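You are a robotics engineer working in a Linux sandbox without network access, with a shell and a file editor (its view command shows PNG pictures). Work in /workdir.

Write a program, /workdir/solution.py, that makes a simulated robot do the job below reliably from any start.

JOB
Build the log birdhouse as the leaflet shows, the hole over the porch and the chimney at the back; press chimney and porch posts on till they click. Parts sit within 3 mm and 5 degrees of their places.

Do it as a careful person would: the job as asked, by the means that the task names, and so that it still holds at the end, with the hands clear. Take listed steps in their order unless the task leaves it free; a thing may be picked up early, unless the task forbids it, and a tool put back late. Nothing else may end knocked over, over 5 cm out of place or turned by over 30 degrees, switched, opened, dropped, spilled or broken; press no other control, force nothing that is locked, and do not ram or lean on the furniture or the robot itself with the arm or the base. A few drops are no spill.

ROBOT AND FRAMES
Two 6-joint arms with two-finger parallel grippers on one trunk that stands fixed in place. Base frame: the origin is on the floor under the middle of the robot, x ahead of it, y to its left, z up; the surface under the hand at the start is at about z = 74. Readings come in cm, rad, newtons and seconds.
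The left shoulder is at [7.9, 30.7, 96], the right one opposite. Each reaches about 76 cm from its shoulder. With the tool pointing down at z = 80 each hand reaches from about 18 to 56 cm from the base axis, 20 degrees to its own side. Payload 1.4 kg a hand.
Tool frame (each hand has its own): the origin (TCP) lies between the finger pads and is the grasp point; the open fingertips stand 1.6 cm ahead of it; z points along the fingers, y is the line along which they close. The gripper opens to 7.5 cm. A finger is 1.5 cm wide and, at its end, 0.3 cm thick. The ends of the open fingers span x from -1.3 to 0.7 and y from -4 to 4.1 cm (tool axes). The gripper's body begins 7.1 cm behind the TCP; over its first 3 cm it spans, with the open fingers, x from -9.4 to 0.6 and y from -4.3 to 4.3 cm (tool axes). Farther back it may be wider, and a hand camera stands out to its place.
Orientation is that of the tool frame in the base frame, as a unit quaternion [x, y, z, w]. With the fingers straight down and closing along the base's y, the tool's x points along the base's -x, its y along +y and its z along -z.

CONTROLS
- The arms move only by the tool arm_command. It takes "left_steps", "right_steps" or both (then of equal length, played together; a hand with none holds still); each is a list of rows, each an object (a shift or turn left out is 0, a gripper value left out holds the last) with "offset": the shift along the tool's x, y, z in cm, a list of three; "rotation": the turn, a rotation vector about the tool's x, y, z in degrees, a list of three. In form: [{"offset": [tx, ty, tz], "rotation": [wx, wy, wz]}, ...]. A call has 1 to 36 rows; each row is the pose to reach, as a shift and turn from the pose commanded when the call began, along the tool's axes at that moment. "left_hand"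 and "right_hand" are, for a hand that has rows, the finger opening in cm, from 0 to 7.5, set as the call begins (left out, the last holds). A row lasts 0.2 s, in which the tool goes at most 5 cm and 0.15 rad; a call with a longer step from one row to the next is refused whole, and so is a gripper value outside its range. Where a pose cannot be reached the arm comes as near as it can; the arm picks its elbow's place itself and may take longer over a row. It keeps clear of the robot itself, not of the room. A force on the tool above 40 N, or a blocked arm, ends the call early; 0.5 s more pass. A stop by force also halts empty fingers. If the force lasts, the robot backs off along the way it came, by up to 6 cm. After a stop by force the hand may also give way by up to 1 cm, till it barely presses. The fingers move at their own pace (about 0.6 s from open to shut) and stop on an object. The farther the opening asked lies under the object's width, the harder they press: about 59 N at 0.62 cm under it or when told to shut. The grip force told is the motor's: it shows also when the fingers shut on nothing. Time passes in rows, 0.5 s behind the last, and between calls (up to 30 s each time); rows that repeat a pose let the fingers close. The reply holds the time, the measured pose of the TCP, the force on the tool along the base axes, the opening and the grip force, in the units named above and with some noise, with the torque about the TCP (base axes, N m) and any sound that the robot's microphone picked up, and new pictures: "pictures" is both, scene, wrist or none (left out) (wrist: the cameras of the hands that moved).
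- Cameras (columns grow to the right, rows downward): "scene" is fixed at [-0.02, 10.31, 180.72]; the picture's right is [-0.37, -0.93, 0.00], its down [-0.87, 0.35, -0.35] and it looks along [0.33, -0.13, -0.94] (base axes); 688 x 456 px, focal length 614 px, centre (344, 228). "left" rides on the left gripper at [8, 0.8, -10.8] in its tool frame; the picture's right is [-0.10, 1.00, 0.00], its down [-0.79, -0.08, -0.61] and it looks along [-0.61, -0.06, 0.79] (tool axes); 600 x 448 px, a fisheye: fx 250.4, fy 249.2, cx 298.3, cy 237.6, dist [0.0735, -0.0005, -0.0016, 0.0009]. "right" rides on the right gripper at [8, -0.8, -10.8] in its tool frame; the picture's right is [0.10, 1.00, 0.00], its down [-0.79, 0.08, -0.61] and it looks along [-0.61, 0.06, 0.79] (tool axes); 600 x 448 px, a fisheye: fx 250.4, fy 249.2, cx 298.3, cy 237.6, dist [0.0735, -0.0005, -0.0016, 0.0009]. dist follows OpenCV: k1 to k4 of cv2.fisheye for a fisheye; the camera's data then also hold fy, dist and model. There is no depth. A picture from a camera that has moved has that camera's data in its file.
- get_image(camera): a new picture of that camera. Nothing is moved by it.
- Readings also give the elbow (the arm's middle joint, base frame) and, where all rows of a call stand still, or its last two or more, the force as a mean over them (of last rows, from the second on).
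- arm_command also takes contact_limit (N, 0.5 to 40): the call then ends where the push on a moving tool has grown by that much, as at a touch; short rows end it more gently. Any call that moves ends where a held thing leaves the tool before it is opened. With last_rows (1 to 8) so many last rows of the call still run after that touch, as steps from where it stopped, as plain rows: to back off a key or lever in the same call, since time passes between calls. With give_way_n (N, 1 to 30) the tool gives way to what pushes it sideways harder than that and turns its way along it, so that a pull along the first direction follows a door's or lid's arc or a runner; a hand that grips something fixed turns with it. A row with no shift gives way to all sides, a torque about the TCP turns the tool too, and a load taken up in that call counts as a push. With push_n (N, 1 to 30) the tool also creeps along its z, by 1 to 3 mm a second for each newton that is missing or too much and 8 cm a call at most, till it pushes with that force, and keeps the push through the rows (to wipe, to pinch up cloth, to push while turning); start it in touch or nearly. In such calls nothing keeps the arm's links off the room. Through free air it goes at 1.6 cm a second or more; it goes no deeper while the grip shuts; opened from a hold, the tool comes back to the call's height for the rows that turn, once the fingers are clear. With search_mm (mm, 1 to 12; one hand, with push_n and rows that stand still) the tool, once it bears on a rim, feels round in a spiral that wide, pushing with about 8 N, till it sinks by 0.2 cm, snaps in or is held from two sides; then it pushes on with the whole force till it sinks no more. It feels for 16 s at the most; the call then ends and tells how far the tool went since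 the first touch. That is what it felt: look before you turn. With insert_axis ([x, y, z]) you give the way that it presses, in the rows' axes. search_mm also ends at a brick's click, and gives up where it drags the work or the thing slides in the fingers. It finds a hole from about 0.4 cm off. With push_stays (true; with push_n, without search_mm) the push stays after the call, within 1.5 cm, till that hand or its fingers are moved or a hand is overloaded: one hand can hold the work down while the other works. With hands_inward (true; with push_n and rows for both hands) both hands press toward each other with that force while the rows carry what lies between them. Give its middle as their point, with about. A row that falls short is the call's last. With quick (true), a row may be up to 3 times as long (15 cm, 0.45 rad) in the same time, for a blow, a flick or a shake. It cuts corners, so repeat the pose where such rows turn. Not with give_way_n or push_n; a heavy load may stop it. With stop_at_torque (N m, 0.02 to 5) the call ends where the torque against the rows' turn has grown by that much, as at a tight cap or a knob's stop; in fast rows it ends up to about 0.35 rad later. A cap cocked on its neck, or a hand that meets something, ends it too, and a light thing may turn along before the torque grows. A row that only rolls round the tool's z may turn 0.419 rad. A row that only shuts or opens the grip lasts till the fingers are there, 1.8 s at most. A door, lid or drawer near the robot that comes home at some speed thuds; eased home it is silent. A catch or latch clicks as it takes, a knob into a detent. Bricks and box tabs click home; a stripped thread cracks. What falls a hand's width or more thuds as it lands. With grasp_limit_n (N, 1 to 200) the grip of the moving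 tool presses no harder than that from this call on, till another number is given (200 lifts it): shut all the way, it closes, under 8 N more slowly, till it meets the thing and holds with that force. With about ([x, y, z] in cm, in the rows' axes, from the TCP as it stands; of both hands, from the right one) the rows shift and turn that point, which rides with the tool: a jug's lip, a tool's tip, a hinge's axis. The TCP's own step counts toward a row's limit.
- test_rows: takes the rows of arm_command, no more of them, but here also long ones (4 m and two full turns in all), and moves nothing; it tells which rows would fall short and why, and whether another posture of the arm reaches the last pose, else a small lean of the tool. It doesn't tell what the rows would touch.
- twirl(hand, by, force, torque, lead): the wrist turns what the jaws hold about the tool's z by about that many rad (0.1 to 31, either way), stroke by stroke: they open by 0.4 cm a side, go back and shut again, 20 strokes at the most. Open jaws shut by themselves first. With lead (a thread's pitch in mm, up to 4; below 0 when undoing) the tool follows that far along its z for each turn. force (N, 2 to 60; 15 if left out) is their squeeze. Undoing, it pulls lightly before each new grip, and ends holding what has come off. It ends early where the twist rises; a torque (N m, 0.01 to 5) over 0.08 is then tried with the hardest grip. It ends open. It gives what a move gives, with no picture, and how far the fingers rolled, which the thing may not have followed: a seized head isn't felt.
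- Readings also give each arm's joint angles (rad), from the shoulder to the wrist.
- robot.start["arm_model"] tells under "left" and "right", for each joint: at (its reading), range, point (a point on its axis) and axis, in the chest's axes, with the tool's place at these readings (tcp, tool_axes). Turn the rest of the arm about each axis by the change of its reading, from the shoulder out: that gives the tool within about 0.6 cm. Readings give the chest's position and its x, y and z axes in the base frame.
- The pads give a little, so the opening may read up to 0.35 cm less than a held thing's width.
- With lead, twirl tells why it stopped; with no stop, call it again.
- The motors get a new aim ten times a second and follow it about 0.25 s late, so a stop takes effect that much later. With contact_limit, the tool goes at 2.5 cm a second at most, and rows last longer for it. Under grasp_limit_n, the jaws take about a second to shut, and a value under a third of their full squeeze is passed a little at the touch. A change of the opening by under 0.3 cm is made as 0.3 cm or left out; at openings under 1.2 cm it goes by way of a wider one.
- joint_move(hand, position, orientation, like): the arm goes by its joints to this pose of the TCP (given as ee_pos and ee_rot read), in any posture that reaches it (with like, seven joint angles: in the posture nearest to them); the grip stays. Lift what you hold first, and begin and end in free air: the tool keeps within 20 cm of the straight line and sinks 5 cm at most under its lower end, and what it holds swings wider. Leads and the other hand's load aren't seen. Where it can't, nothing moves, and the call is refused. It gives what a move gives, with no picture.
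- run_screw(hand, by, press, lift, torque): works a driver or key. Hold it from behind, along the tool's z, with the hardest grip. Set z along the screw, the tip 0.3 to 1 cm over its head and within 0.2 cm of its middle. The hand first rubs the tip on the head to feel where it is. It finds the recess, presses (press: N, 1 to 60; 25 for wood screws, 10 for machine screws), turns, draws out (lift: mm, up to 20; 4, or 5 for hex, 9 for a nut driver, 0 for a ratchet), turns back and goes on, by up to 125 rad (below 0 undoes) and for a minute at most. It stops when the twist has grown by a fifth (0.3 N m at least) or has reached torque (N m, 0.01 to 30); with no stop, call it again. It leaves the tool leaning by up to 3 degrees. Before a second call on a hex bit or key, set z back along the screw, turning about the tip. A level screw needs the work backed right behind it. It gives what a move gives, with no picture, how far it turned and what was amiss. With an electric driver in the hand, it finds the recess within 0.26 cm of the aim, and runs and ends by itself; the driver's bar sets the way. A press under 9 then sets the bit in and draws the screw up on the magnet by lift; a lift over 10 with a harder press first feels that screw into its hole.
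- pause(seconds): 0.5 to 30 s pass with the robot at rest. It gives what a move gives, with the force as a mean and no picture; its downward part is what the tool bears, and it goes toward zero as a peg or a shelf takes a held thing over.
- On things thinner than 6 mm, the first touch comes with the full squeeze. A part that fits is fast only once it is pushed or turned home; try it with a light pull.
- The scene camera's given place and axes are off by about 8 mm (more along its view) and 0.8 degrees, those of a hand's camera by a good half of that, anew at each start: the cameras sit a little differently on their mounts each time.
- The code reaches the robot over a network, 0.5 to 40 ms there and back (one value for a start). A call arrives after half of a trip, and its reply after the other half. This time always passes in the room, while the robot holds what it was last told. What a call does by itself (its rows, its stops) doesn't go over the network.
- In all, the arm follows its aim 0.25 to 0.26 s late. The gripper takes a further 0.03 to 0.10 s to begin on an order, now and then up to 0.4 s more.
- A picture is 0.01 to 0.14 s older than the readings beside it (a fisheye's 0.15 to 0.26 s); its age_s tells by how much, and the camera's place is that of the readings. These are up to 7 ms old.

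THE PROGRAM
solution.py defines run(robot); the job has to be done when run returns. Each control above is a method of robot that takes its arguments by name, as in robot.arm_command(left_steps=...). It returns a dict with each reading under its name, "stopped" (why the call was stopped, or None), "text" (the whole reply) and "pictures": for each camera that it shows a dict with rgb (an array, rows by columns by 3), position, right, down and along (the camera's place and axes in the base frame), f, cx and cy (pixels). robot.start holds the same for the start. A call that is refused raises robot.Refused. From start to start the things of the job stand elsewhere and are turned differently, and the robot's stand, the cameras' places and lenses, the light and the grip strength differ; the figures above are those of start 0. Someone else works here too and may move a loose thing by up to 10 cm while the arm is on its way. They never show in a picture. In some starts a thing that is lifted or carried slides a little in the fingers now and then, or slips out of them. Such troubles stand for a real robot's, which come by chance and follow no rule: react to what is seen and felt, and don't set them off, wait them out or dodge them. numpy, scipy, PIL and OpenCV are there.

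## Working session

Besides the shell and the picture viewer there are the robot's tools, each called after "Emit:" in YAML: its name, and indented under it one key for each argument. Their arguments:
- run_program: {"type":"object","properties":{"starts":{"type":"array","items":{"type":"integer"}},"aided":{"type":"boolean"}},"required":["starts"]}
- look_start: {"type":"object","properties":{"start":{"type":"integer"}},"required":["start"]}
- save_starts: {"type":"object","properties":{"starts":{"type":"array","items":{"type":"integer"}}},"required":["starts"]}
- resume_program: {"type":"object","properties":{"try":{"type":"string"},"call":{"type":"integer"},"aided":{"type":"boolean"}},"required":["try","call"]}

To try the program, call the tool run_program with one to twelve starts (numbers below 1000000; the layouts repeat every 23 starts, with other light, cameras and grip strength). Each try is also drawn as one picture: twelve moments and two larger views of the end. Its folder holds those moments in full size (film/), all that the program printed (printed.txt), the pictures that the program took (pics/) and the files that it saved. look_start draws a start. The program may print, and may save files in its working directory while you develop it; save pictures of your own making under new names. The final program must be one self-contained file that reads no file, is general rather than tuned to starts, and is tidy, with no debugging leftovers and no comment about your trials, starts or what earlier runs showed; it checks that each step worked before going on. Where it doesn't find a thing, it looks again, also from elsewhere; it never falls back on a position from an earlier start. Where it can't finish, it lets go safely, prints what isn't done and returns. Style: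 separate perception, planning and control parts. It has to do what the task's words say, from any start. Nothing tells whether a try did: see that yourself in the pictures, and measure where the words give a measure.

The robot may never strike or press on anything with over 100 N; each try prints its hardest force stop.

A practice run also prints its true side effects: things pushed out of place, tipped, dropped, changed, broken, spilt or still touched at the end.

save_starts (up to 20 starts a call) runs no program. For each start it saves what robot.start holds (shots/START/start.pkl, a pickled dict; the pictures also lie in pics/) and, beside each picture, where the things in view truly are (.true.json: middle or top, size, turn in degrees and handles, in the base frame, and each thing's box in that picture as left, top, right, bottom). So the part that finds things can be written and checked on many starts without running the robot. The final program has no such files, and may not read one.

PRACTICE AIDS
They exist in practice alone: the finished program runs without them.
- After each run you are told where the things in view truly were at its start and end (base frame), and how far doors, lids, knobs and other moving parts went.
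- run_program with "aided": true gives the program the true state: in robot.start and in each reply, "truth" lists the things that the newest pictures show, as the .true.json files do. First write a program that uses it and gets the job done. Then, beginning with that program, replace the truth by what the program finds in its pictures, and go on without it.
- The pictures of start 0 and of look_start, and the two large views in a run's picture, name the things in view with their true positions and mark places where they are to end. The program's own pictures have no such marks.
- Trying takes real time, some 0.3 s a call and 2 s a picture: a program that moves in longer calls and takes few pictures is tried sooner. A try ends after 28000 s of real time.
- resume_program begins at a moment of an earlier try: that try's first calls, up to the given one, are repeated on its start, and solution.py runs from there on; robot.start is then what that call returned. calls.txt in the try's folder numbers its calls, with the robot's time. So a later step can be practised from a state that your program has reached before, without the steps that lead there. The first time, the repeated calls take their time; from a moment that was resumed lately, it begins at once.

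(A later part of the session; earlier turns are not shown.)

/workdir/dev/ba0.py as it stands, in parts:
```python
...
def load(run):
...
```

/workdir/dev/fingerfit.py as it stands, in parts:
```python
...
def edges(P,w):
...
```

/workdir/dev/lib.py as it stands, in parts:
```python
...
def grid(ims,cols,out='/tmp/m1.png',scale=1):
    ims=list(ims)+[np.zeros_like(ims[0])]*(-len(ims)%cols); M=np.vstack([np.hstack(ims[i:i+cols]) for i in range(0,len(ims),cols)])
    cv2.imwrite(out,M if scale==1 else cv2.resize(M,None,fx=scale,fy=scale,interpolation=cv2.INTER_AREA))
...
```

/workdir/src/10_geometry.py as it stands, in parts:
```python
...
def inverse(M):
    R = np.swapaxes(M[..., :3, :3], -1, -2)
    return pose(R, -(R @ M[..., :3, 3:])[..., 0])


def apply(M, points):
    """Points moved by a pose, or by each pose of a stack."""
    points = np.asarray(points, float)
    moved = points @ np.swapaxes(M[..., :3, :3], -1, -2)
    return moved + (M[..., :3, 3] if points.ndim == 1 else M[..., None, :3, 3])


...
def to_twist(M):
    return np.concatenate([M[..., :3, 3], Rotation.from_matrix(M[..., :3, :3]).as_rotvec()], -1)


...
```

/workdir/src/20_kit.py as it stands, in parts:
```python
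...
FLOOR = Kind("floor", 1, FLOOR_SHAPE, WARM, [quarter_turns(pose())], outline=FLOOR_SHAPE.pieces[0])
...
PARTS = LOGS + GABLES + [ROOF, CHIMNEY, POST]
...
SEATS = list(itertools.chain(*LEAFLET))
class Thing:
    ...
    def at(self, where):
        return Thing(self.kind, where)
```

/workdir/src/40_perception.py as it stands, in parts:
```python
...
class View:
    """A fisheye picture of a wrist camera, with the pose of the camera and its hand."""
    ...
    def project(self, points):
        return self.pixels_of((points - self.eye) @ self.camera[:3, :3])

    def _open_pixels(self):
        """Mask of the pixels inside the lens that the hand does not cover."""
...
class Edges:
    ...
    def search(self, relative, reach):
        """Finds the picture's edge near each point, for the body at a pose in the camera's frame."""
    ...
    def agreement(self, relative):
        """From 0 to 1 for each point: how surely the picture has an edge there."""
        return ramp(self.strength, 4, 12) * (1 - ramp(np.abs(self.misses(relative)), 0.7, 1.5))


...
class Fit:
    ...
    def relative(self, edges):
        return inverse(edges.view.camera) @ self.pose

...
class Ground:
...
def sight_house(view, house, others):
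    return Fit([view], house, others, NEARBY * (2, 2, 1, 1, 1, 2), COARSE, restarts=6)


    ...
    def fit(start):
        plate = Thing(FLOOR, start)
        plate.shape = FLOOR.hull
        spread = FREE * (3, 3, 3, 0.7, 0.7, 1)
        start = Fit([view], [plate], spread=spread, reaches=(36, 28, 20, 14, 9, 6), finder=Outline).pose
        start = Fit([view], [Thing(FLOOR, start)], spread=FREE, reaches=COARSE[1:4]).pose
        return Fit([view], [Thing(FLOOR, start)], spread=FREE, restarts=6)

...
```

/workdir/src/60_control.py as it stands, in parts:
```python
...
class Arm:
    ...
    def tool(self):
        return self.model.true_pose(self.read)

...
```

```bash
cd /workdir; cat src/60_control.py src/70_job.py
```

```text
# =============================================================================
# Control: moving one arm
# =============================================================================

def eased(count):
    """Shares of a way that starts and ends softly."""
    shares = np.arange(1, count + 1) / count
    return shares * shares * (3 - 2 * shares)


class Arm:
    """Turns true tool poses into rows for one arm, and reports what it feels and sees."""

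    def __init__(self, robot, side):
        self.robot, self.side, self.reply = robot, side, robot.start
        self.model = ArmModel(robot.start, side)
        self.commanded, self.trim = self.read, np.eye(4)
        self.held, self.parked = None, False

    @property
    def read(self):
        return read_pose(self.reply, self.side)

    @property
    def tool(self):
        return self.model.true_pose(self.read)

    @property
    def opening(self):
        return self.reply[self.side + "_width"]

    def _rows(self, commands):
        twists = to_twist(inverse(self.commanded) @ np.array(commands))
        return {self.side + "_steps": [{"offset": t[:3].tolist(), "rotation": (t[3:] / DEG).tolist()} for t in twists]}

    def play(self, commands, opening=None, **options):
        """Sends poses as the arm reads them; raises Trouble if the arm is stopped on the way."""
        if opening is not None:
            options[self.side + "_hand"] = float(min(opening, WIDEST))
        for first in range(0, len(commands), 36):
            part = commands[first:first + 36]
            self.reply = self.robot.arm_command(**self._rows(part), **options)
            self.commanded = part[-1]
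            if self.reply["stopped"] or "out of reach" in self.reply["text"]:
                self.commanded = self.read
                raise Trouble(f"the {self.side} arm stopped: {self.reply['stopped'] or 'out of reach'}")

    def can_follow(self, corners):
        """Asks the robot whether it can pass through these postures."""
        postures = np.vstack([joint_line(self.model, a, b, 25)[1:] for a, b in zip(corners, corners[1:])])
        try:
            return "fall short" not in self.robot.test_rows(**self._rows(self.model.chain(postures[:36])[0]))["text"]
        except self.robot.Refused:
            return True

    def follow(self, corners, opening=None):
        """Travels through postures, easing into and out of each, and comes to rest."""
        commands, last = [], self.model.solve(self.commanded)[0]
        for corner in corners[1:]:
            for count in itertools.count(3):
                way = self.model.chain(last + np.outer(np.r_[0, eased(count)], corner - last))[0]
                distance, angle = gap(way[:-1], way[1:])
                if distance.max() < 4.0 and angle.max() < 0.135:
                    break
            commands, last = commands + list(way[1:]), corner
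        self.trim = np.eye(4)
        self.play(commands + commands[-1:] * 2, opening)

    def glide(self, tool, step=0.35, rest=1, opening=None, **options):
        """Goes straight to a true tool pose, step cm in each row."""
        goal = self.model.chain(self.model.angles_for(tool)[0])[0] @ self.trim
        distance, angle = gap(self.commanded, goal)
        count = int(max(distance, 10 * angle) / step) + 1
        self.play(list(between(self.commanded, goal, np.arange(1, count + 1) / count)) + [goal] * rest, opening, **options)

    def learn_lag(self):
        """From now on, glides make up for how far the arm rests off its command."""
        self.trim = inverse(self.read) @ self.commanded

    def settle(self, tool, tolerance=0.05):
        """Glides to a pose and nudges the soft joints till they are there."""
        self.glide(tool)
        for _ in range(5):
            miss = to_twist(inverse(self.tool) @ tool)
            if norm((tool[:3, 3] - self.tool[:3, 3]) * (1, 1, 0.5)) < tolerance and norm(miss[3:]) < 0.4 * DEG:
                break
            self.trim = self.trim @ from_twist(miss)
            self.glide(tool, rest=0)

    def slide(self, tools):
        """Moves through true tool poses, easing in and out, about 3 cm a second."""
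        way = self.model.chain(self.model.angles_for(tools)[0])[0] @ self.trim
        distance, angle = gap(way[:-1], way[1:])
        places = eased(int((distance.sum() + 15 * angle.sum()) / 0.6) + 3) * (len(way) - 1.001)
        self.play([between(way[int(p)], way[int(p) + 1], [p % 1])[0] for p in places])

    def press_down(self):
        self.play([self.commanded] * 8, push_n=25, search_mm=3, insert_axis=(-self.commanded[Z, :3]).tolist())

    def set_opening(self, opening):
        self.play([self.commanded] * 2, opening)

    def look(self):
        return View(self.model, self.reply, self.robot.get_image(camera=self.side)["pictures"][self.side])
# =============================================================================
# The job
# =============================================================================

# The left hand's poses for looking over the table: x, y, z, yaw, pitch, lean. The right hand mirrors them.
SURVEY = [(36, 12, 96, -25, -2, 0), (43, 9, 94, -35, 8, 0), (28, 9, 93, -40, -15, 0), (40, 6, 94, -50, 25, 0),
          (43, 12, 95, 15, 0, -12), (40, 18, 95, -80, 12, -2), (38, 22, 96, -25, 8, 25), (47, 25, 94, -5, 3, 0),
          (30, 26, 92, 0, -20, 0), (41, 40, 95, -10, -5, 0), (41, 37, 96, -70, -10, 0)]
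PARK = (27, 37, 100, 0, 0, 0)


def mirrored(model, x, y, z, yaw, pitch, lean):
    return aim((x, y * model.outward, z), yaw * model.outward, pitch, lean * model.outward)


class Builder:
    """Keeps track of the house and the loose parts, and builds seat by seat."""

    def __init__(self, robot):
        arms = [Arm(robot, side) for side in SIDES]
        self.arms, self.models = {arm.model: arm for arm in arms}, [arm.model for arm in arms]
        self.start_views = [View(arm.model, robot.start, robot.start["pictures"][arm.side]) for arm in arms]
        self.house, self.loose, self.ground = [], [], None
        self.todo, self.sited = list(SEATS), False

    @property
    def room(self):
        return Room(self.house + self.loose, self.ground)

    @property
    def floor(self):
        return self.house[0]

    @property
    def missing(self):
        at_hand = self.loose + [arm.held for arm in self.arms.values() if arm.held]
        return Counter(seat.kind for seat in self.todo) - Counter(thing.kind for thing in at_hand)

    def move_house(self, floor_pose):
        change = floor_pose @ inverse(self.floor.pose)
        for thing in self.house:
            thing.pose = change @ thing.pose

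    # ---- Getting about ------------------------------------------------------

    def try_travel(self, arm, tool, opening=None):
        """Takes one hand to a pose by a clear way, with the other one parked; False if there is none."""
        for other in self.arms.values():
            if other is not arm:
                self.park(other)
        return self._travel(arm, tool, opening)

    def _travel(self, arm, tool, opening):
        balls = hand_outline(arm.model, max(arm.opening, opening or 0), arm.held)
        route = plan_route(arm.model, self.room, balls, arm.tool, tool)
        if route is None or not arm.can_follow(route):
            return False
        arm.parked = False
        arm.follow(route, opening)
        return True

    def travel(self, arm, tool, opening=None):
        if not self.try_travel(arm, tool, opening):
            raise Trouble(f"the {arm.side} hand has no clear way")

    def park(self, arm, opening=None):
        if not arm.parked and not self._travel(arm, mirrored(arm.model, *PARK), opening):
            raise Trouble(f"the {arm.side} hand has no clear way back")
        arm.parked = True

    # ---- Looking ------------------------------------------------------------

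    def survey(self, offset=0.0):
        """Views of the whole table from both hands."""
        views = []
        for model, arm in self.arms.items():
            for row in SURVEY:
                tools = raised(shift(offset, offset) @ mirrored(model, *row), np.array([0.0, 4.0, 8.0]))
                clear = Room(self.room.things).clearance(tools, hand_outline(model, WIDEST))[:, 0] > 1.5
                tools = tools[clear & (model.angles_for(tools)[1] > 0)]
                if len(tools) and self.try_travel(arm, tools[0], WIDEST):
                    views.append(arm.look())
        return views

    def look_at(self, place, distance=24, count=2):
        """Views of a place from different directions, by the arm that is better placed."""
        for model in sorted(self.models, key=lambda m: norm(place - m.base) + 8 * self.arms[m].parked):
            arm, views, tools = self.arms[model], [], look_poses(model, self.room, place, distance)
            for tool in tools[:60]:
                eye = (tool @ model.mount())[:3, 3]
                fresh = all(unit(eye - place) @ unit(view.eye - place) < 0.88 for view in views)
                if fresh and len(views) < count and self.try_travel(arm, tool, WIDEST):
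                    views.append(arm.look())
            if views:
                return views
        return []

    def get_bearings(self):
        """Calibrates both arms on the kit and finds all its parts."""
        information = []
        for view in self.start_views:
            self.park(self.arms[view.model], opening=2.5)
            information.append(measure_mount(view.model, [view, self.arms[view.model].look()]))
        measured = [model.errors.copy() for model in self.models]
        for offset in (0.0, -2.0, 2.0):
            for model, errors in zip(self.models, measured):
                model.errors = errors.copy()
            views = self.survey(offset)
            floor = Calibration(self.models, information).run(views)
            if floor:
                self.house = [floor]
                self.search(views)
                return
        raise Trouble("the birdhouse floor was not found")

    def search(self, views, leads=()):
        """Finds the parts that are not accounted for, looking closer wherever there is a sign of one."""
        leads, visited, first = list(leads), [], self.ground is None
        for _ in range(10):
            doubtful = []
            if views:
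                found, doubtful = find_parts(views, self.missing, self.room.things)
                self.loose += found
                ground = Ground(views, self.room.things)
                self.ground = ground if first else self.ground
            if not self.missing:
                return
            places = leads + (likely_places(ground, doubtful, self.missing, self.room.things) if views else [])
            places = [place for place in places if all(norm(place - other) > 7 for other in visited)]
            if not places:
                return
            visited.append(places[0])
            views = views + self.look_at(places[0], 28 if self.missing[ROOF] else 22)

    def check_surroundings(self, view, but=None):
        """Notices loose parts that are no longer where they were."""
        things = self.room.things
        for thing in self.loose:
            if thing is not but and has_gone(view, thing, [other for other in things if other is not thing]):
                self.lose(thing)

    def lose(self, thing):
        self.loose.remove(thing)
        raise Lost(f"a {thing.kind.name} is not where it was", thing.middle)

    def locate_house(self, view, others=()):
        """The floor's pose as this view shows it."""
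        fit = sight_house(view, self.house, self.loose + list(others))
        if fit.support < 0.5:
            raise HouseMoved("the house does not look as expected")
        self.move_house(level(self.floor.at(fit.pose)))
        return fit.pose

    def find_house(self):
        """Looks for the house from afar, after it has been moved."""
        for distance in (30, 36):
            for view in self.look_at(self.floor.pose[:3, 3] + (0, 0, 3), distance):
                fit = refind_house(view, self.house, self.loose)
                if fit:
                    return self.move_house(level(self.floor.at(fit.pose)))
        raise Trouble("the house is not found again")

    # ---- Handling parts -----------------------------------------------------

    def grasp(self, arm, tool, width):
        """Comes down on a grip from above and shuts the fingers."""
        arm.glide(raised(tool, 1.8), step=0.6)
        arm.learn_lag()
        arm.glide(raised(tool, 0.6))
        arm.learn_lag()
        arm.glide(tool)
        arm.set_opening(0)
        return arm.opening > 0.55 * min(width, 2.0) and arm.opening < width + 0.35

    def pick(self, thing, hold):
        """Looks at a loose part once more, then takes it up."""
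        arm = self.arms[hold.model]
        self.travel(arm, raised(hold.tool, HOVER), hold.opening)
        view = arm.look()
        self.check_surroundings(view, but=thing)
        fit = sight_part(view, hold.thing, self.room.without(thing).things)
        if fit.support < 0.5:
            self.lose(thing)
        thing.pose = level(thing.at(fit.pose))
        distance, angle = gap(fit.pose, hold.thing.pose)
        if distance > 1.0 or angle > 8 * DEG:
            raise Changed(f"the {thing.kind.name} lies otherwise than planned for")
        tool = fit.pose @ hold.grip
        if not self.grasp(arm, tool, hold.width):
            arm.set_opening(hold.opening)
            arm.glide(raised(tool, HOVER), step=1)
            self.lose(thing)
        self.loose.remove(thing)
        arm.held = thing.at(inverse(hold.grip))
        arm.glide(raised(tool, HOVER), step=0.8)
        return arm

    def set_down(self, arm, hold):
        """Puts the held part on the table and sees where it has come to lie."""
        self.travel(arm, raised(hold.tool, HOVER))
        arm.glide(raised(hold.tool, 1.0), step=0.6)
        arm.learn_lag()
        arm.glide(raised(hold.tool, -0.05))
        arm.set_opening(hold.opening)
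        arm.held = None
        arm.glide(raised(hold.tool, HOVER), step=0.8)
        fit = sight_part(arm.look(), hold.thing, self.room.things)
        if fit.support < 0.6:
            raise Lost(f"the {hold.thing.kind.name} did not stay where it was put", hold.thing.middle)
        self.loose.append(hold.thing.at(level(hold.thing.at(fit.pose))))

    def carry_out(self, move):
        self.set_down(self.pick(move.thing, move.take), move.give)

    # ---- Bringing the floor within reach --------------------------------------

    def prepare_site(self):
        """Slides the floor to where the arms reach all the seats, once what is in the way has been put aside."""
        for _ in range(6):
            choice = choose_site(self.models, self.room, self.house, self.todo)
            if choice is None:
                raise Trouble("there is no place where the arms reach all round the house")
            site, movers = choice
            swept = [self.floor.at(where) for where in floor_way(self.floor.pose, site)]
            for thing in movers:
                room = self.room.with_(*house_before(last_seat(thing.kind), site))
                move = plan_stopover(self.models, room, thing, find_holds(self.models, self.room, thing), {}, swept)
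                if move:
                    self.carry_out(move)
            if gap(site, self.floor.pose)[0] < 0.01 and gap(site, self.floor.pose)[1] < 0.01:
                self.sited = True
                return
            way = floor_way(self.floor.pose, site)
            if not any(in_floors_way(way, thing, spare=0.3) for thing in self.loose):
                self.slide_floor(site)
        raise Trouble("the floor could not be brought within reach")

    def slide_floor(self, site):
        hold, way = plan_slide(self.models, self.room, self.house, site)
        if hold is None:
            raise Trouble("no hand gets at a dowel of the floor")
        arm, rise = self.arms[hold.model], TABLE + DOWEL_TOP + 1.5 - hold.tool[Z, 3] + 1.5
        self.travel(arm, raised(hold.tool, rise), hold.opening)
        view = arm.look()
        self.check_surroundings(view)
        seen = self.locate_house(view)
        gripped = self.grasp(arm, seen @ hold.grip, hold.width)
        if gripped:
            arm.slide(floor_way(self.floor.pose, way[-1], 30) @ inverse(self.floor.pose) @ raised(seen, 0.05) @ hold.grip)
            self.move_house(level(self.floor.at(arm.tool @ inverse(hold.grip))))
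        arm.set_opening(hold.opening)
        arm.glide(raised(arm.tool, rise), step=0.8)
        self.locate_house(arm.look())

    # ---- Building -----------------------------------------------------------

    def fill(self, seat):
        """Makes the next move toward filling a seat."""
        candidates = [thing for thing in self.loose if thing.kind is seat.kind]
        if not candidates:
            raise Trouble(f"no {seat.kind.name} is found")
        goal, rise = seat.on(self.floor.pose), seat.entry + 2.2
        move, final = plan_delivery(self.models, self.room, candidates, goal, rise)
        if final:
            self.insert(self.pick(move.thing, move.take), seat, move.give)
        elif move:
            self.carry_out(move)
        else:
            raise Trouble(f"there is no way to bring a {seat.kind.name} to its place")

    def take_aim(self, arm, place):
        """The tool pose that seats the held part, from one picture of both the part and the house."""
        view = arm.look()
        held = sight_held(view, arm.held)
        if held.support < 0.45:
            raise Trouble(f"the {arm.held.kind.name} is not seen in the hand")
        arm.held.pose = inverse(view.tool) @ held.pose
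        return self.locate_house(view, [arm.held.at(held.pose)]) @ place @ inverse(arm.held.pose)

    def insert(self, arm, seat, hold):
        """Lowers the held part onto its dowels or peg, lets go and checks that it sits."""
        place = inverse(self.floor.pose) @ hold.thing.pose
        tool = hold.tool
        self.travel(arm, raised(tool, seat.entry + 2.2))
        arm.glide(raised(tool, seat.entry + 1.5))
        arm.learn_lag()
        for _ in range(4):
            for height in (1.0, 0.6, 0.6):
                tool, before = self.take_aim(arm, place), tool
                if height < 1 and gap(tool, before)[0] < 0.25:
                    break
                arm.settle(raised(tool, seat.entry + height), 0.1)
            arm.settle(raised(tool, seat.entry + 0.3))
            arm.glide(raised(tool, seat.entry - 0.7), step=0.2)
            if arm.tool[Z, 3] < tool[Z, 3] + seat.entry - 0.3:
                break
            arm.glide(raised(tool, seat.entry + 1.0))
        else:
            raise Trouble(f"the {seat.kind.name} does not go on")
        arm.glide(raised(tool, -0.15), step=0.6)
        if seat.clicks:
            arm.press_down()
        arm.set_opening(hold.opening)
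        arm.held = None
        self.house.append(seat.on(self.floor.pose))
        self.todo.remove(seat)
        arm.glide(raised(tool, seat.entry + 2.2), step=1.0)
        self.locate_house(arm.look())

    def step(self):
        if self.missing:
            self.search([])
        if not self.sited:
            self.prepare_site()
        self.fill(self.todo[0])

    def build(self):
        self.get_bearings()
        while self.todo:
            self.step()
        for arm in self.arms.values():
            self.park(arm)


def run(robot):
    Builder(robot).build()
```

```bash
cd /workdir; cat dev/hooks.py dev/lib.py build py dev/dry.py
```

```text
# ---------------- development hooks (not part of the final program) ----------------
import pickle, time, traceback, os, sys
np.set_printoptions(precision=2, suppress=True, linewidth=200)
_LOG = open('log.txt', 'w'); _S = dict(calls=0, t=0.0, views=0, truth={})
def _log(*a): print(f"[{_S['calls']} {_S['t']:.0f}s]", *a, file=_LOG, flush=True)
_SHARED = {k.name: k for k in PARTS + [FLOOR]}; _SHARED.update({k.name + '.shape': k.shape for k in PARTS + [FLOOR]}); _SHARED.update({f'seat{i}': s for i, s in enumerate(SEATS)})
class _P(pickle.Pickler):
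    def persistent_id(self, o):
        if isinstance(o, _Robot): return 'robot'
        if isinstance(o, (Kind, Shape, Seat)): return next((n for n, v in _SHARED.items() if v is o), None)
class _U(pickle.Unpickler):
    def find_class(self, m, n): return globals()[n] if n in globals() and not m.startswith('numpy') else super().find_class(m, n)
    def persistent_load(self, n): return _S.get('robot') if n == 'robot' else _SHARED[n]
def _dump(o, name):
    import types; m = sys.modules.setdefault(__name__, types.ModuleType(__name__)); m.__dict__.update({k: v for k, v in globals().items() if isinstance(v, type)})
    with open(name, 'wb') as f: _P(f).dump(o)
class _Robot:
    def __init__(self, r): self.r, self.start, self.Refused = r, r.start, r.Refused
    def __getattr__(self, name):
        def call(**k):
            _S['calls'] += 1
            out = getattr(self.r, name)(**k); _S['t'] = out.get('t', _S['t'])
            if name == 'arm_command':
                side = 'left' if 'left_steps' in k else 'right'
                extra = [l for l in out['text'].split('\n') if not l.startswith(('left', 'right', 't:', 'chest', 'time'))]
                opts = {a: b for a, b in k.items() if not a.endswith('_steps')}
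                if out['stopped'] or opts or extra: _log('   cmd', side, len(k[side + '_steps']), opts, 'w', out[side + '_width'], 'F', out[side + '_ft_force'], out['stopped'] or '', ' | '.join(extra)[:400])
            return out
        return call
def _wrap(cls, name, before=None, after=None):
    f = getattr(cls, name)
    def g(self, *a, **k):
        if before: before(self, *a, **k)
        r = f(self, *a, **k)
        if after: after(self, r, *a, **k)
        return r
    setattr(cls, name, g)
def _wrapf(name, after):
    f = globals()[name]
    def g(*a, **k):
        t = time.process_time(); r = f(*a, **k); after(r, time.process_time() - t, *a, **k); return r
    globals()[name] = g
def _tw(A, B): return np.r_[B[:3, 3] - A[:3, 3], Rotation.from_matrix(B[:3, :3] @ A[:3, :3].T).as_rotvec() / DEG]
def _look(arm, v):
    _S['views'] += 1; b = _S.get('b'); s = {k: x for k, x in v.__dict__.items() if k not in ('tones', '_colours', 'rgb', 'open')}
    _dump(dict(view=s, held=arm.held, house=b.house, loose=b.loose), f"v{_S['calls']:04d}.pkl"); _log('   look', arm.side, v.tool[:3, 3])
_wrap(Arm, 'look', after=_look)
def _moved(arm, r, tool, *a, **k):
    if not _S.get('in'): _log('     glide miss', _tw(tool, arm.tool), 'F', arm.reply[arm.side + '_ft_force'])
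_wrap(Arm, 'glide', after=_moved)
def _s0(arm, *a): _S['in'] = _S['calls']
def _s1(arm, r, tool, *a): n = _S['calls'] - _S.pop('in'); _log('     settle', n, _tw(tool, arm.tool))
_wrap(Arm, 'settle', _s0, _s1)
_wrapf('sight_part', lambda f, t, v, th, o: _log(f'   part {th.kind.name} sup {f.support:.2f}/{f.count}', _tw(th.pose, f.pose), f'{t:.1f}s'))
_wrapf('sight_held', lambda f, t, v, h: _log(f'   held sup {f.support:.2f}/{f.count}', to_twist(inverse(v.tool) @ f.pose @ inverse(h.pose)) * np.r_[1, 1, 1, [1 / DEG] * 3], f'{t:.1f}s'))
_wrapf('sight_house', lambda f, t, v, h, *a: _log(f'   house sup {f.support:.2f}/{f.count}', _tw(h[0].pose, f.pose), f'{t:.1f}s')) if 'sight_house' in globals() else 0
_wrapf('find_parts', lambda r, t, v, w, k: _log('  find', len(v), 'views', {k.name: n for k, n in w.items()} if len(w) < 4 else len(w), 'found', len(r[0]), 'doubt', [(x.kind.name, x.middle[:2].round().tolist(), round(float(x.support), 2)) for x in r[1][:3]], f'{t:.1f}s'))
_wrapf('choose_site', lambda r, t, m, room, h, s: _log('  site', h[0].pose[:2, 3], round(heading(h[0].pose) / DEG), '->', r and (r[0][:2, 3], round(heading(r[0]) / DEG), [x.kind.name for x in r[1]]), f'{t:.1f}s'))
def _hold(h): return f"{h.model.side} {h.thing.middle[:2].round(1)} pitch {np.degrees(np.arcsin(-h.tool[2, 0])):.0f} w{h.width:.1f}/{h.opening:.1f} c{h.cost:.1f}"
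_wrap(Builder, 'pick', lambda b, t, h: _log(' pick', t.kind.name, _hold(h)))
_wrap(Builder, 'set_down', lambda b, a, h: _log(' set_down', _hold(h)))
_wrap(Builder, 'insert', lambda b, a, s, h: _log(' insert', SEATS.index(s), _hold(h)))
_wrap(Builder, 'look_at', lambda b, p, *a, **k: _log(' look_at', p, a))
_wrap(Builder, 'slide_floor', lambda b, s: _log(' slide'))
def _ckpt(b):
    _log('STEP', 20 - len(b.todo)); _dump((b, _S['calls']), f"ck{_S['calls']:04d}.pkl")
_wrap(Builder, 'step', _ckpt)
_init = Trouble.__init__
def _trouble(self, *a): Exception.__init__(self, *a); _log('TROUBLE', type(self).__name__, *a)
Trouble.__init__ = _trouble
_binit = Builder.__init__
def _builder(self, robot):
    if RESUME:
        b, _S['calls'] = _U(open(RESUME, 'rb')).load(); self.__dict__.update(b.__dict__)
    else: _binit(self, robot)
    _S['b'] = self
Builder.__init__ = _builder
_bear = Builder.get_bearings
Builder.get_bearings = lambda self: None if RESUME else _bear(self)
_run = run
def run(robot):
    _S['robot'] = _Robot(robot)
    try: _run(_S['robot'])
    except Exception:
        _log(traceback.format_exc()); print(traceback.format_exc()[-600:])
    b = _S['b']; _log('END todo', len(b.todo)); print('todo', len(b.todo), 'calls', _S['calls'], 'cpu', round(time.process_time()))
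import glob,os,pickle,sys,time
for _f in sorted(glob.glob('/workdir/src/[0-9]*.py')): exec(compile(open(_f).read(),_f,'exec'),globals())
np.set_printoptions(precision=2,suppress=True,linewidth=170)
def draw(view,things,sc=2,col=(255,0,255),crop=None):
    im=cv2.resize(view.rgb[...,::-1],None,fx=sc,fy=sc,interpolation=cv2.INTER_CUBIC)
    for t in things:
        e=Edges.of(view,[t],[o for o in things if o is not t])
        for u in view.project(apply(t.pose,e.points)): cv2.circle(im,tuple(int(round(x*16)) for x in (u+.5)*sc-.5),10,col,-1,cv2.LINE_AA,4)
    return im
def zoom(view,P,half,things=(),n=380,gamma=1):
    z=unit(P-view.eye); x=unit(np.cross(z,[0,0,1])); y=np.cross(z,x); d=norm(P-view.eye)
    g=(np.arange(n)+.5)/n*2*half-half; W=P+g[None,:,None]*x+g[:,None,None]*y; im=sample(np.ascontiguousarray(view.rgb[...,::-1]),view.project(W),cv2.INTER_CUBIC)
    if gamma!=1: im=((im/255.)**gamma*255).astype(np.uint8)
    for t in things:
        e=Edges.of(view,[t],[o for o in things if o is not t]); Q=apply(t.pose,e.points)-view.eye; Q=Q*(d/(Q@z))[:,None]
        for u in (np.c_[Q@x,Q@y]+half)/(2*half)*n-.5: cv2.circle(im,tuple(int(round(a*16)) for a in u),11,(255,0,255),-1,cv2.LINE_AA,4)
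    return im
def grid(ims,cols,out='/tmp/m1.png',scale=1):
    ims=list(ims)+[np.zeros_like(ims[0])]*(-len(ims)%cols); M=np.vstack([np.hstack(ims[i:i+cols]) for i in range(0,len(ims),cols)])
    cv2.imwrite(out,M if scale==1 else cv2.resize(M,None,fx=scale,fy=scale,interpolation=cv2.INTER_AREA))
def yaw_of(M): return np.degrees(np.arctan2(M[1,0],M[0,0]))
def topview(things,bg=None,sc=4,extra=(),text=''):
    lo=np.array([12,-64]); im=np.full((68*sc,124*sc,3),60,np.uint8) if bg is None else cv2.resize(bg,(124*sc,68*sc))[::-1,::-1].copy()
    def px(P): return np.c_[(60-P[:,1])*sc,(80-P[:,0])*sc].round().astype(np.int32)
    for t,f in [(t,1) for t in things]+[(t,0) for t in extra]:
        c={GREEN:(80,200,80),BRIGHT:(255,255,255)}.get(t.kind.colour,(80,80,220) if t.kind is CHIMNEY else (120,180,230))
        h=cv2.convexHull(px(apply(t.pose,t.shape.corners)))
        cv2.fillConvexPoly(im,h,c) if f else cv2.polylines(im,[h],True,(255,0,255),1)
        if t.kind is FLOOR:
            for u in px(apply(t.pose,np.array([(*p,0) for p in PORCH_PEGS]))): cv2.circle(im,tuple(int(x) for x in u),3,(0,0,0) if f else (255,0,255),-1)
    cv2.putText(im,text,(3,68*sc-5),0,.5,(0,255,255),1)
    return im
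RUNS={int(r.split('start')[1]):r for r in ['010_start%d'%k for k in(0,1,2,3,5,10,13,20)]+['011_start%d'%k for k in(4,6,7,8,9,11,12,14)]}
#!/bin/bash
# build [final | dev [checkpoint]]
cd /workdir; cat src/[0-9]*.py > solution.py
if [ "$1" != final ]; then printf '\nRESUME = %s\n' "$( [ -n "$2" ] && echo "'/workdir/runs/$2'" || echo None)" >> solution.py; cat dev/hooks.py >> solution.py; fi
python3 -c "import ast;ast.parse(open('solution.py').read())"
#!/bin/bash
cd /workdir/dev; export OMP_NUM_THREADS=1 OPENBLAS_NUM_THREADS=1; PYTHONPATH=/workdir/dev:$PYTHONPATH exec python3 "$@"
from cal import *
def dry(k):
    d,models,views,things=loadcal(RUNS[k]); M=list(models.values()); t0=time.process_time()
    floor=things[0]; loose=things[1:]; g=Ground(views,things); log=[]
    site,movers=choose_site(M,Room(things,g),[floor],SEATS); t1=time.process_time()
    if site is None: print(k,'NO SITE'); return topview(things,text=str(k))
    way=floor_way(floor.pose,site); orig=[t.at(t.pose) for t in things]
    for t in movers:
        room=Room([floor]+loose,g); mv=plan_stopover(M,room.with_(*house_before(last_seat(t.kind),site)),t,find_holds(M,room,t),{},[floor.at(w) for w in way])
        if mv is None: log.append('CLEAR-FAIL'); loose.remove(t); continue
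        t.pose=mv.give.thing.pose; log.append('clr')
    t2=time.process_time()
    for n in range(4):
        if gap(floor.pose,site)[0]<.5 and gap(floor.pose,site)[1]<.03: break
        h,w=plan_slide(M,Room([floor]+loose,g),[floor],site)
        if h is None: log.append('SLIDE-FAIL'); break
        log.append('slide%s%d'%(h.model.side[0],len(w))); floor.pose=w[-1]
    floor.pose=site; im=topview(orig,extra=[floor]+[t for t,o in zip(loose,orig[1:]) if gap(t.pose,o.pose)[0]>1],text=str(k)); built=[]
    for seat in SEATS:
        goal=seat.on(floor.pose); s=''
        for n in range(4):
            c=[t for t in loose if t.kind is seat.kind]
            if not c: s='-'; break
            mv,final=plan_delivery(M,Room([floor]+built+loose,g),c,goal,seat.entry+2)
            if mv is None: s+='FAIL'; loose.remove(c[0]); break
            s+=mv.take.model.side[0]
            if final: s+='%.0f'%mv.cost; loose.remove(mv.thing); break
            mv.thing.pose=mv.give.thing.pose
        else: s+='LOOP'
        built.append(goal); log.append(s)
    print(k,site[:2,3],round(yaw_of(site)),np.diff([t0,t1,t2,time.process_time()]).round(),' '.join(log),flush=True); return im
if __name__=='__main__':
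    for k in sys.argv[1:]: cv2.imwrite(f'/tmp/dry{k}.png',dry(int(k)))
```

```bash
cd /workdir; ls runs/018_start1 | head -20; ls runs/018_start1/pics | tail -4; grep -E "house sup|STEP" runs/018_start1/log.txt | awk '{printf "%s ", ($3=="STEP"? "\n" $4 ":" : $5)}'; echo; grep -E "house sup|STEP" runs/018_start2/log.txt | awk '{printf "%s ", ($3=="STEP"? "\n" $4 ":" : $5)}'; echo; sed -n '/STEP 9/,/STEP 10/p' runs/018_start1/log.txt
```

```text
calls.txt
ck0074.pkl
ck0138.pkl
ck0160.pkl
ck0183.pkl
ck0208.pkl
ck0261.pkl
ck0287.pkl
ck0314.pkl
ck0339.pkl
ck0366.pkl
ck0393.pkl
ck0421.pkl
ck0450.pkl
film
film.png
log.txt
pics
printed.txt
solution.py
510_left.json
510_left.png
513_left.json
513_left.png

0: 0.82/333 0.77/364 0.85/554 0.84/540 0.84/546 0.80/798 
1: 0.79/648 0.79/660 0.75/913 
2: 0.81/647 0.80/645 0.82/853 
3: 0.80/642 0.77/636 0.84/865 
4: 0.77/741 0.73/719 0.75/744 0.76/706 0.77/697 0.75/728 0.75/761 0.74/775 0.79/903 
5: 0.79/753 0.80/739 0.83/953 
6: 0.80/706 0.80/696 0.77/886 
7: 0.72/683 0.69/679 0.76/904 
8: 0.70/852 0.69/859 0.76/1036 
9: 0.76/783 0.75/777 0.78/1009 
10: 0.82/794 0.81/795 0.84/1015 
11: 0.75/687 0.71/689 0.80/883 
12: 0.66/863 0.58/937 0.45/975 

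0: 0.81/675 0.81/671 0.78/534 0.77/533 0.79/776 
1: 0.74/610 0.72/603 0.69/834 
2: 0.82/647 0.80/643 0.81/858 
3: 0.83/624 0.81/623 0.82/864 
4: 0.73/700 0.71/711 0.75/863 
5: 0.64/659 0.66/669 0.75/896 
6: 0.71/701 0.73/704 0.74/907 
7: 0.61/635 0.60/637 0.80/869 
8: 0.75/743 0.75/772 0.75/775 0.76/930 
9: 0.78/714 0.76/717 0.81/975 
10: 0.77/776 0.74/776 0.78/956 
11: 0.74/698 0.75/693 0.80/924 
12: 0.71/904 0.71/900 0.33/1014 
[366 506s] STEP 9
[366 506s]  pick long green log left [37.8 16.6] pitch 20 w2.0/3.7 c0.2
[368 512s]    cmd left 23 {'left_hand': 3.7} w 3.68 F [-0.1, 0.0, -0.5]  
[369 512s]    look left [37.38 16.46 79.63]
[369 512s]    part long green log sup 0.92/188 [ 0.    0.21  0.13  0.13 -0.04  0.17] 0.0s
[370 514s]      glide miss [-0.02 -0.08  0.05 -0.05 -0.25  0.11] F [0.0, -0.3, 0.9]
[371 515s]      glide miss [ 0.01  0.02 -0.02  0.11  0.32  0.17] F [-1.1, 0.5, 0.0]
[372 516s]      glide miss [-0.   -0.01 -0.04 -0.01 -0.15 -0.22] F [-0.4, -0.3, -0.1]
[373 517s]    cmd left 2 {'left_hand': 0.0} w 1.88 F [0.2, -0.8, -0.2]  
[374 519s]      glide miss [-0.09  0.09 -0.05  0.09 -0.1  -0.09] F [-0.1, 0.4, -0.5]
[374 519s]  insert 9 left [42.4 -4.2] pitch 20 w2.0/3.7 c0.3
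[377 526s]      glide miss [-0.04 -0.03 -0.09  0.14  0.21 -0.15] F [1.3, -1.5, -0.4]
[378 526s]    look left [42.23 -3.8  87.71]
[378 526s]    held sup 0.63/121 [ 0.08 -0.02 -0.28  0.03  1.47  0.15] 0.5s
[378 526s]    house sup 0.76/783 [-0.1  -0.12  0.13  0.2   0.31  0.07] 0.1s
[381 529s]      settle 3 [-0.    0.01  0.09 -0.07 -0.18  0.01]
[382 529s]    look left [42.28 -4.07 87.3 ]
[382 529s]    held sup 0.64/121 [ 0.06 -0.   -0.09 -0.15  0.08  0.16] 0.4s
[382 529s]    house sup 0.75/777 [-0.06  0.15  0.1   0.27  0.32 -0.04] 0.1s
[388 534s]      settle 6 [-0.03  0.    0.01 -0.06  0.13 -0.06]
[389 536s]      glide miss [-0.03  0.21  0.05  0.27  0.03  0.13] F [-0.1, 0.2, 0.0]
[390 539s]      glide miss [-0.08  0.17  0.42  0.29  0.43  0.06] F [-0.5, 1.1, 4.5]
[391 540s]    cmd left 2 {'left_hand': 3.7} w 3.68 F [-0.2, -0.8, -0.4]  
[392 543s]      glide miss [-0.14  0.31 -0.16  0.59  0.81  0.09] F [-0.9, -0.2, -1.4]
[393 543s]    look left [42.1  -3.71 88.15]
[393 543s]    house sup 0.78/1009 [ 0.09 -0.1   0.14  0.07 -0.01  0.03] 0.1s
[393 543s] STEP 10
```

View /workdir/runs/018_start1/film.png

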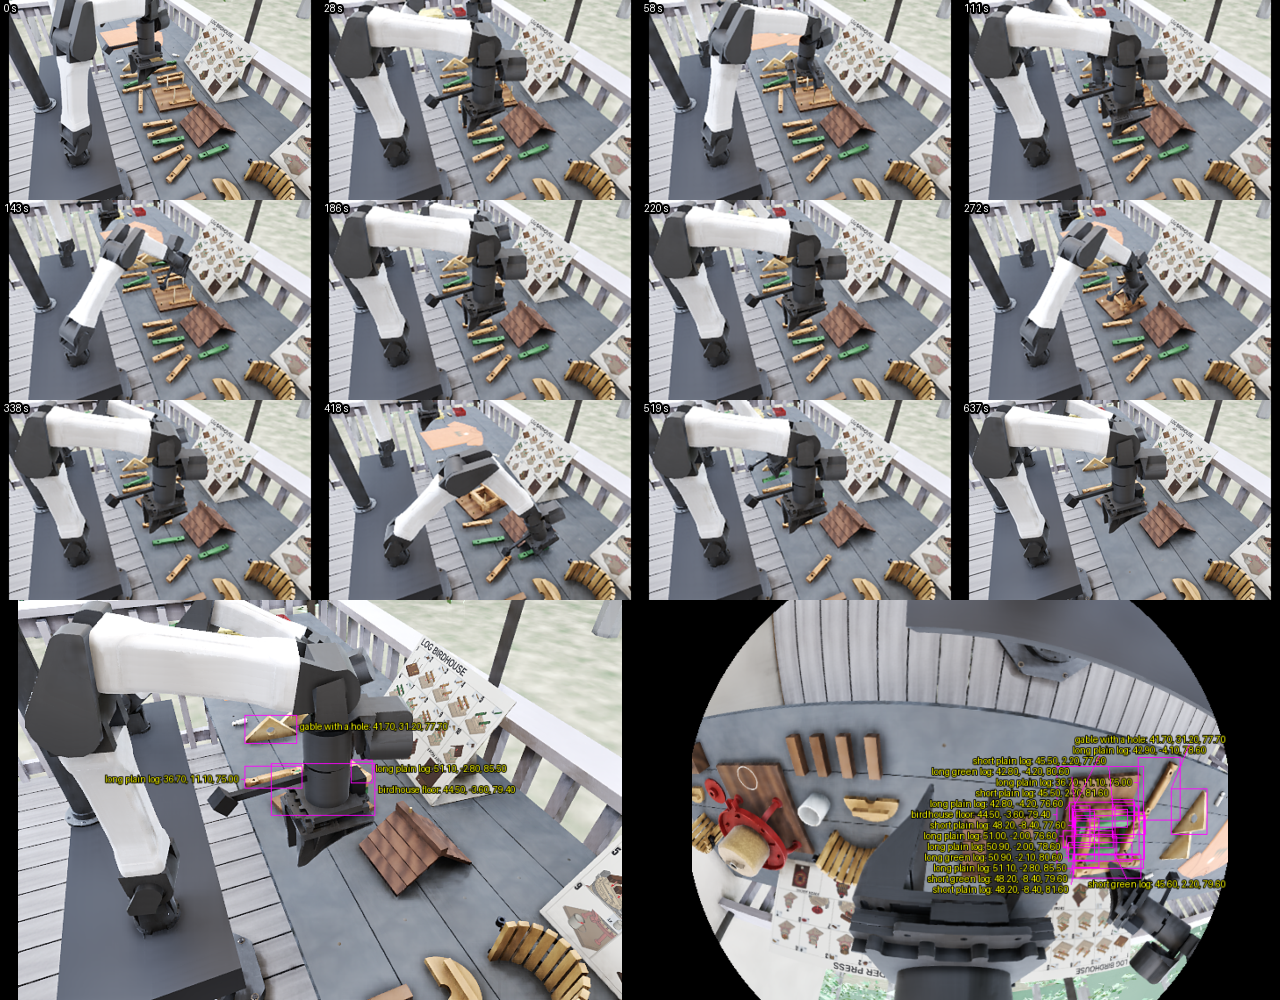

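```bash
cd /workdir; head -5 runs/018_start1/calls.txt; tail -5 runs/018_start1/calls.txt; ls runs/018_start1/pics | head -12; ls runs/018_start1/v*.pkl | wc -l; ls runs/018_start1/pics/*.png | wc -l
cat >> dev/lib.py <<'EOF'
_SHARED = {k.name: k for k in PARTS + [FLOOR]}; _SHARED.update({k.name + '.shape': k.shape for k in PARTS + [FLOOR]}); _SHARED.update({f'seat{i}': s for i, s in enumerate(SEATS)})
class _U(pickle.Unpickler):
    def find_class(self, m, n): return globals()[n] if n in globals() and not m.startswith('numpy') else super().find_class(m, n)
    def persistent_load(self, n): return None if n == 'robot' else _SHARED[n]
def loadp(p): return _U(open('/workdir/runs/'+p,'rb')).load()
def vlist(run): return sorted(int(os.path.basename(f)[1:5]) for f in glob.glob(f'/workdir/runs/{run}/v[0-9]*.pkl'))
def loadv(run,n):
    d=loadp(f'{run}/v{n:04d}.pkl'); vs=vlist(run); pics=sorted(glob.glob(f'/workdir/runs/{run}/pics/*_left.png')+glob.glob(f'/workdir/runs/{run}/pics/*_right.png'),key=lambda f:int(os.path.basename(f).split('_')[0]))
    v=View.__new__(View); v.__dict__.update(d['view']); f=pics[len(pics)-len(vs)+vs.index(n)]; assert v.model.side in f
    v.rgb=np.ascontiguousarray(cv2.imread(f)[...,::-1]); red, green, blue = np.moveaxis(v.rgb.astype(np.float32), 2, 0)
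    v.tones=cv2.GaussianBlur(np.dstack([(red + green + blue) / 3, red - blue, 1.5 * green - 0.75 * (red + blue)]),(0,0),0.6); v._colours=None; v.open=v._open_pixels()
    return v,d['held'],d['house'],d['loose']
def drawfit(fit,sc=2,extra=()):
    e=fit.edges[0]; view=e.view
    im=cv2.resize(view.rgb[...,::-1],None,fx=sc,fy=sc,interpolation=cv2.INTER_CUBIC)
    for f in (fit,*extra):
        e=f.edges[0]; e.search(f.relative(e),2); a=e.agreement(f.relative(e))
        for u,g in zip(view.project(apply(f.pose,e.points)),a): cv2.circle(im,tuple(int(round(x*16)) for x in (u+.5)*sc-.5),16,(255,255,0) if g>.5 else (255,0,255),-1,cv2.LINE_AA,4)
    return im
EOF
cat > /tmp/t.py <<'EOF'
from lib import *
ims=[]
for run,n in (('018_start1',vlist('018_start1')[-3]),('018_start2',vlist('018_start2')[-1])):
    v,held,house,loose=loadv(run,n); o=loose+([held.at(v.tool@held.pose)] if held else [])
    f=sight_house(v,house,o); print(n,f.support,to_twist(inverse(house[0].pose)@f.pose))
    ims+=[cv2.resize(v.rgb[...,::-1],None,fx=2,fy=2,interpolation=cv2.INTER_CUBIC)[60:700,200:1000],drawfit(f)[60:700,200:1000]]
grid(ims,2)
EOF
./py /tmp/t.py
```

```text
1 0.1 s test_rows
2 1.6 s arm_command
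3 1.6 s get_image
4 1.6 s test_rows
5 4.5 s arm_command
467 635.0 s arm_command
468 635.0 s get_image
469 636.3 s arm_command
470 637.0 s arm_command
471 637.0 s get_image
000_left.json
000_left.png
000_right.json
000_right.png
000_scene.json
000_scene.png
003_left.json
003_left.png
006_right.json
006_right.png
010_left.json
010_left.png
87
90
464 0.6656042025314102 [ 0.21 -0.61 -0.12 -0.    0.01 -0.01]
523 0.331243795233789 [-0.23  0.06  0.15 -0.   -0.01 -0.04]
```

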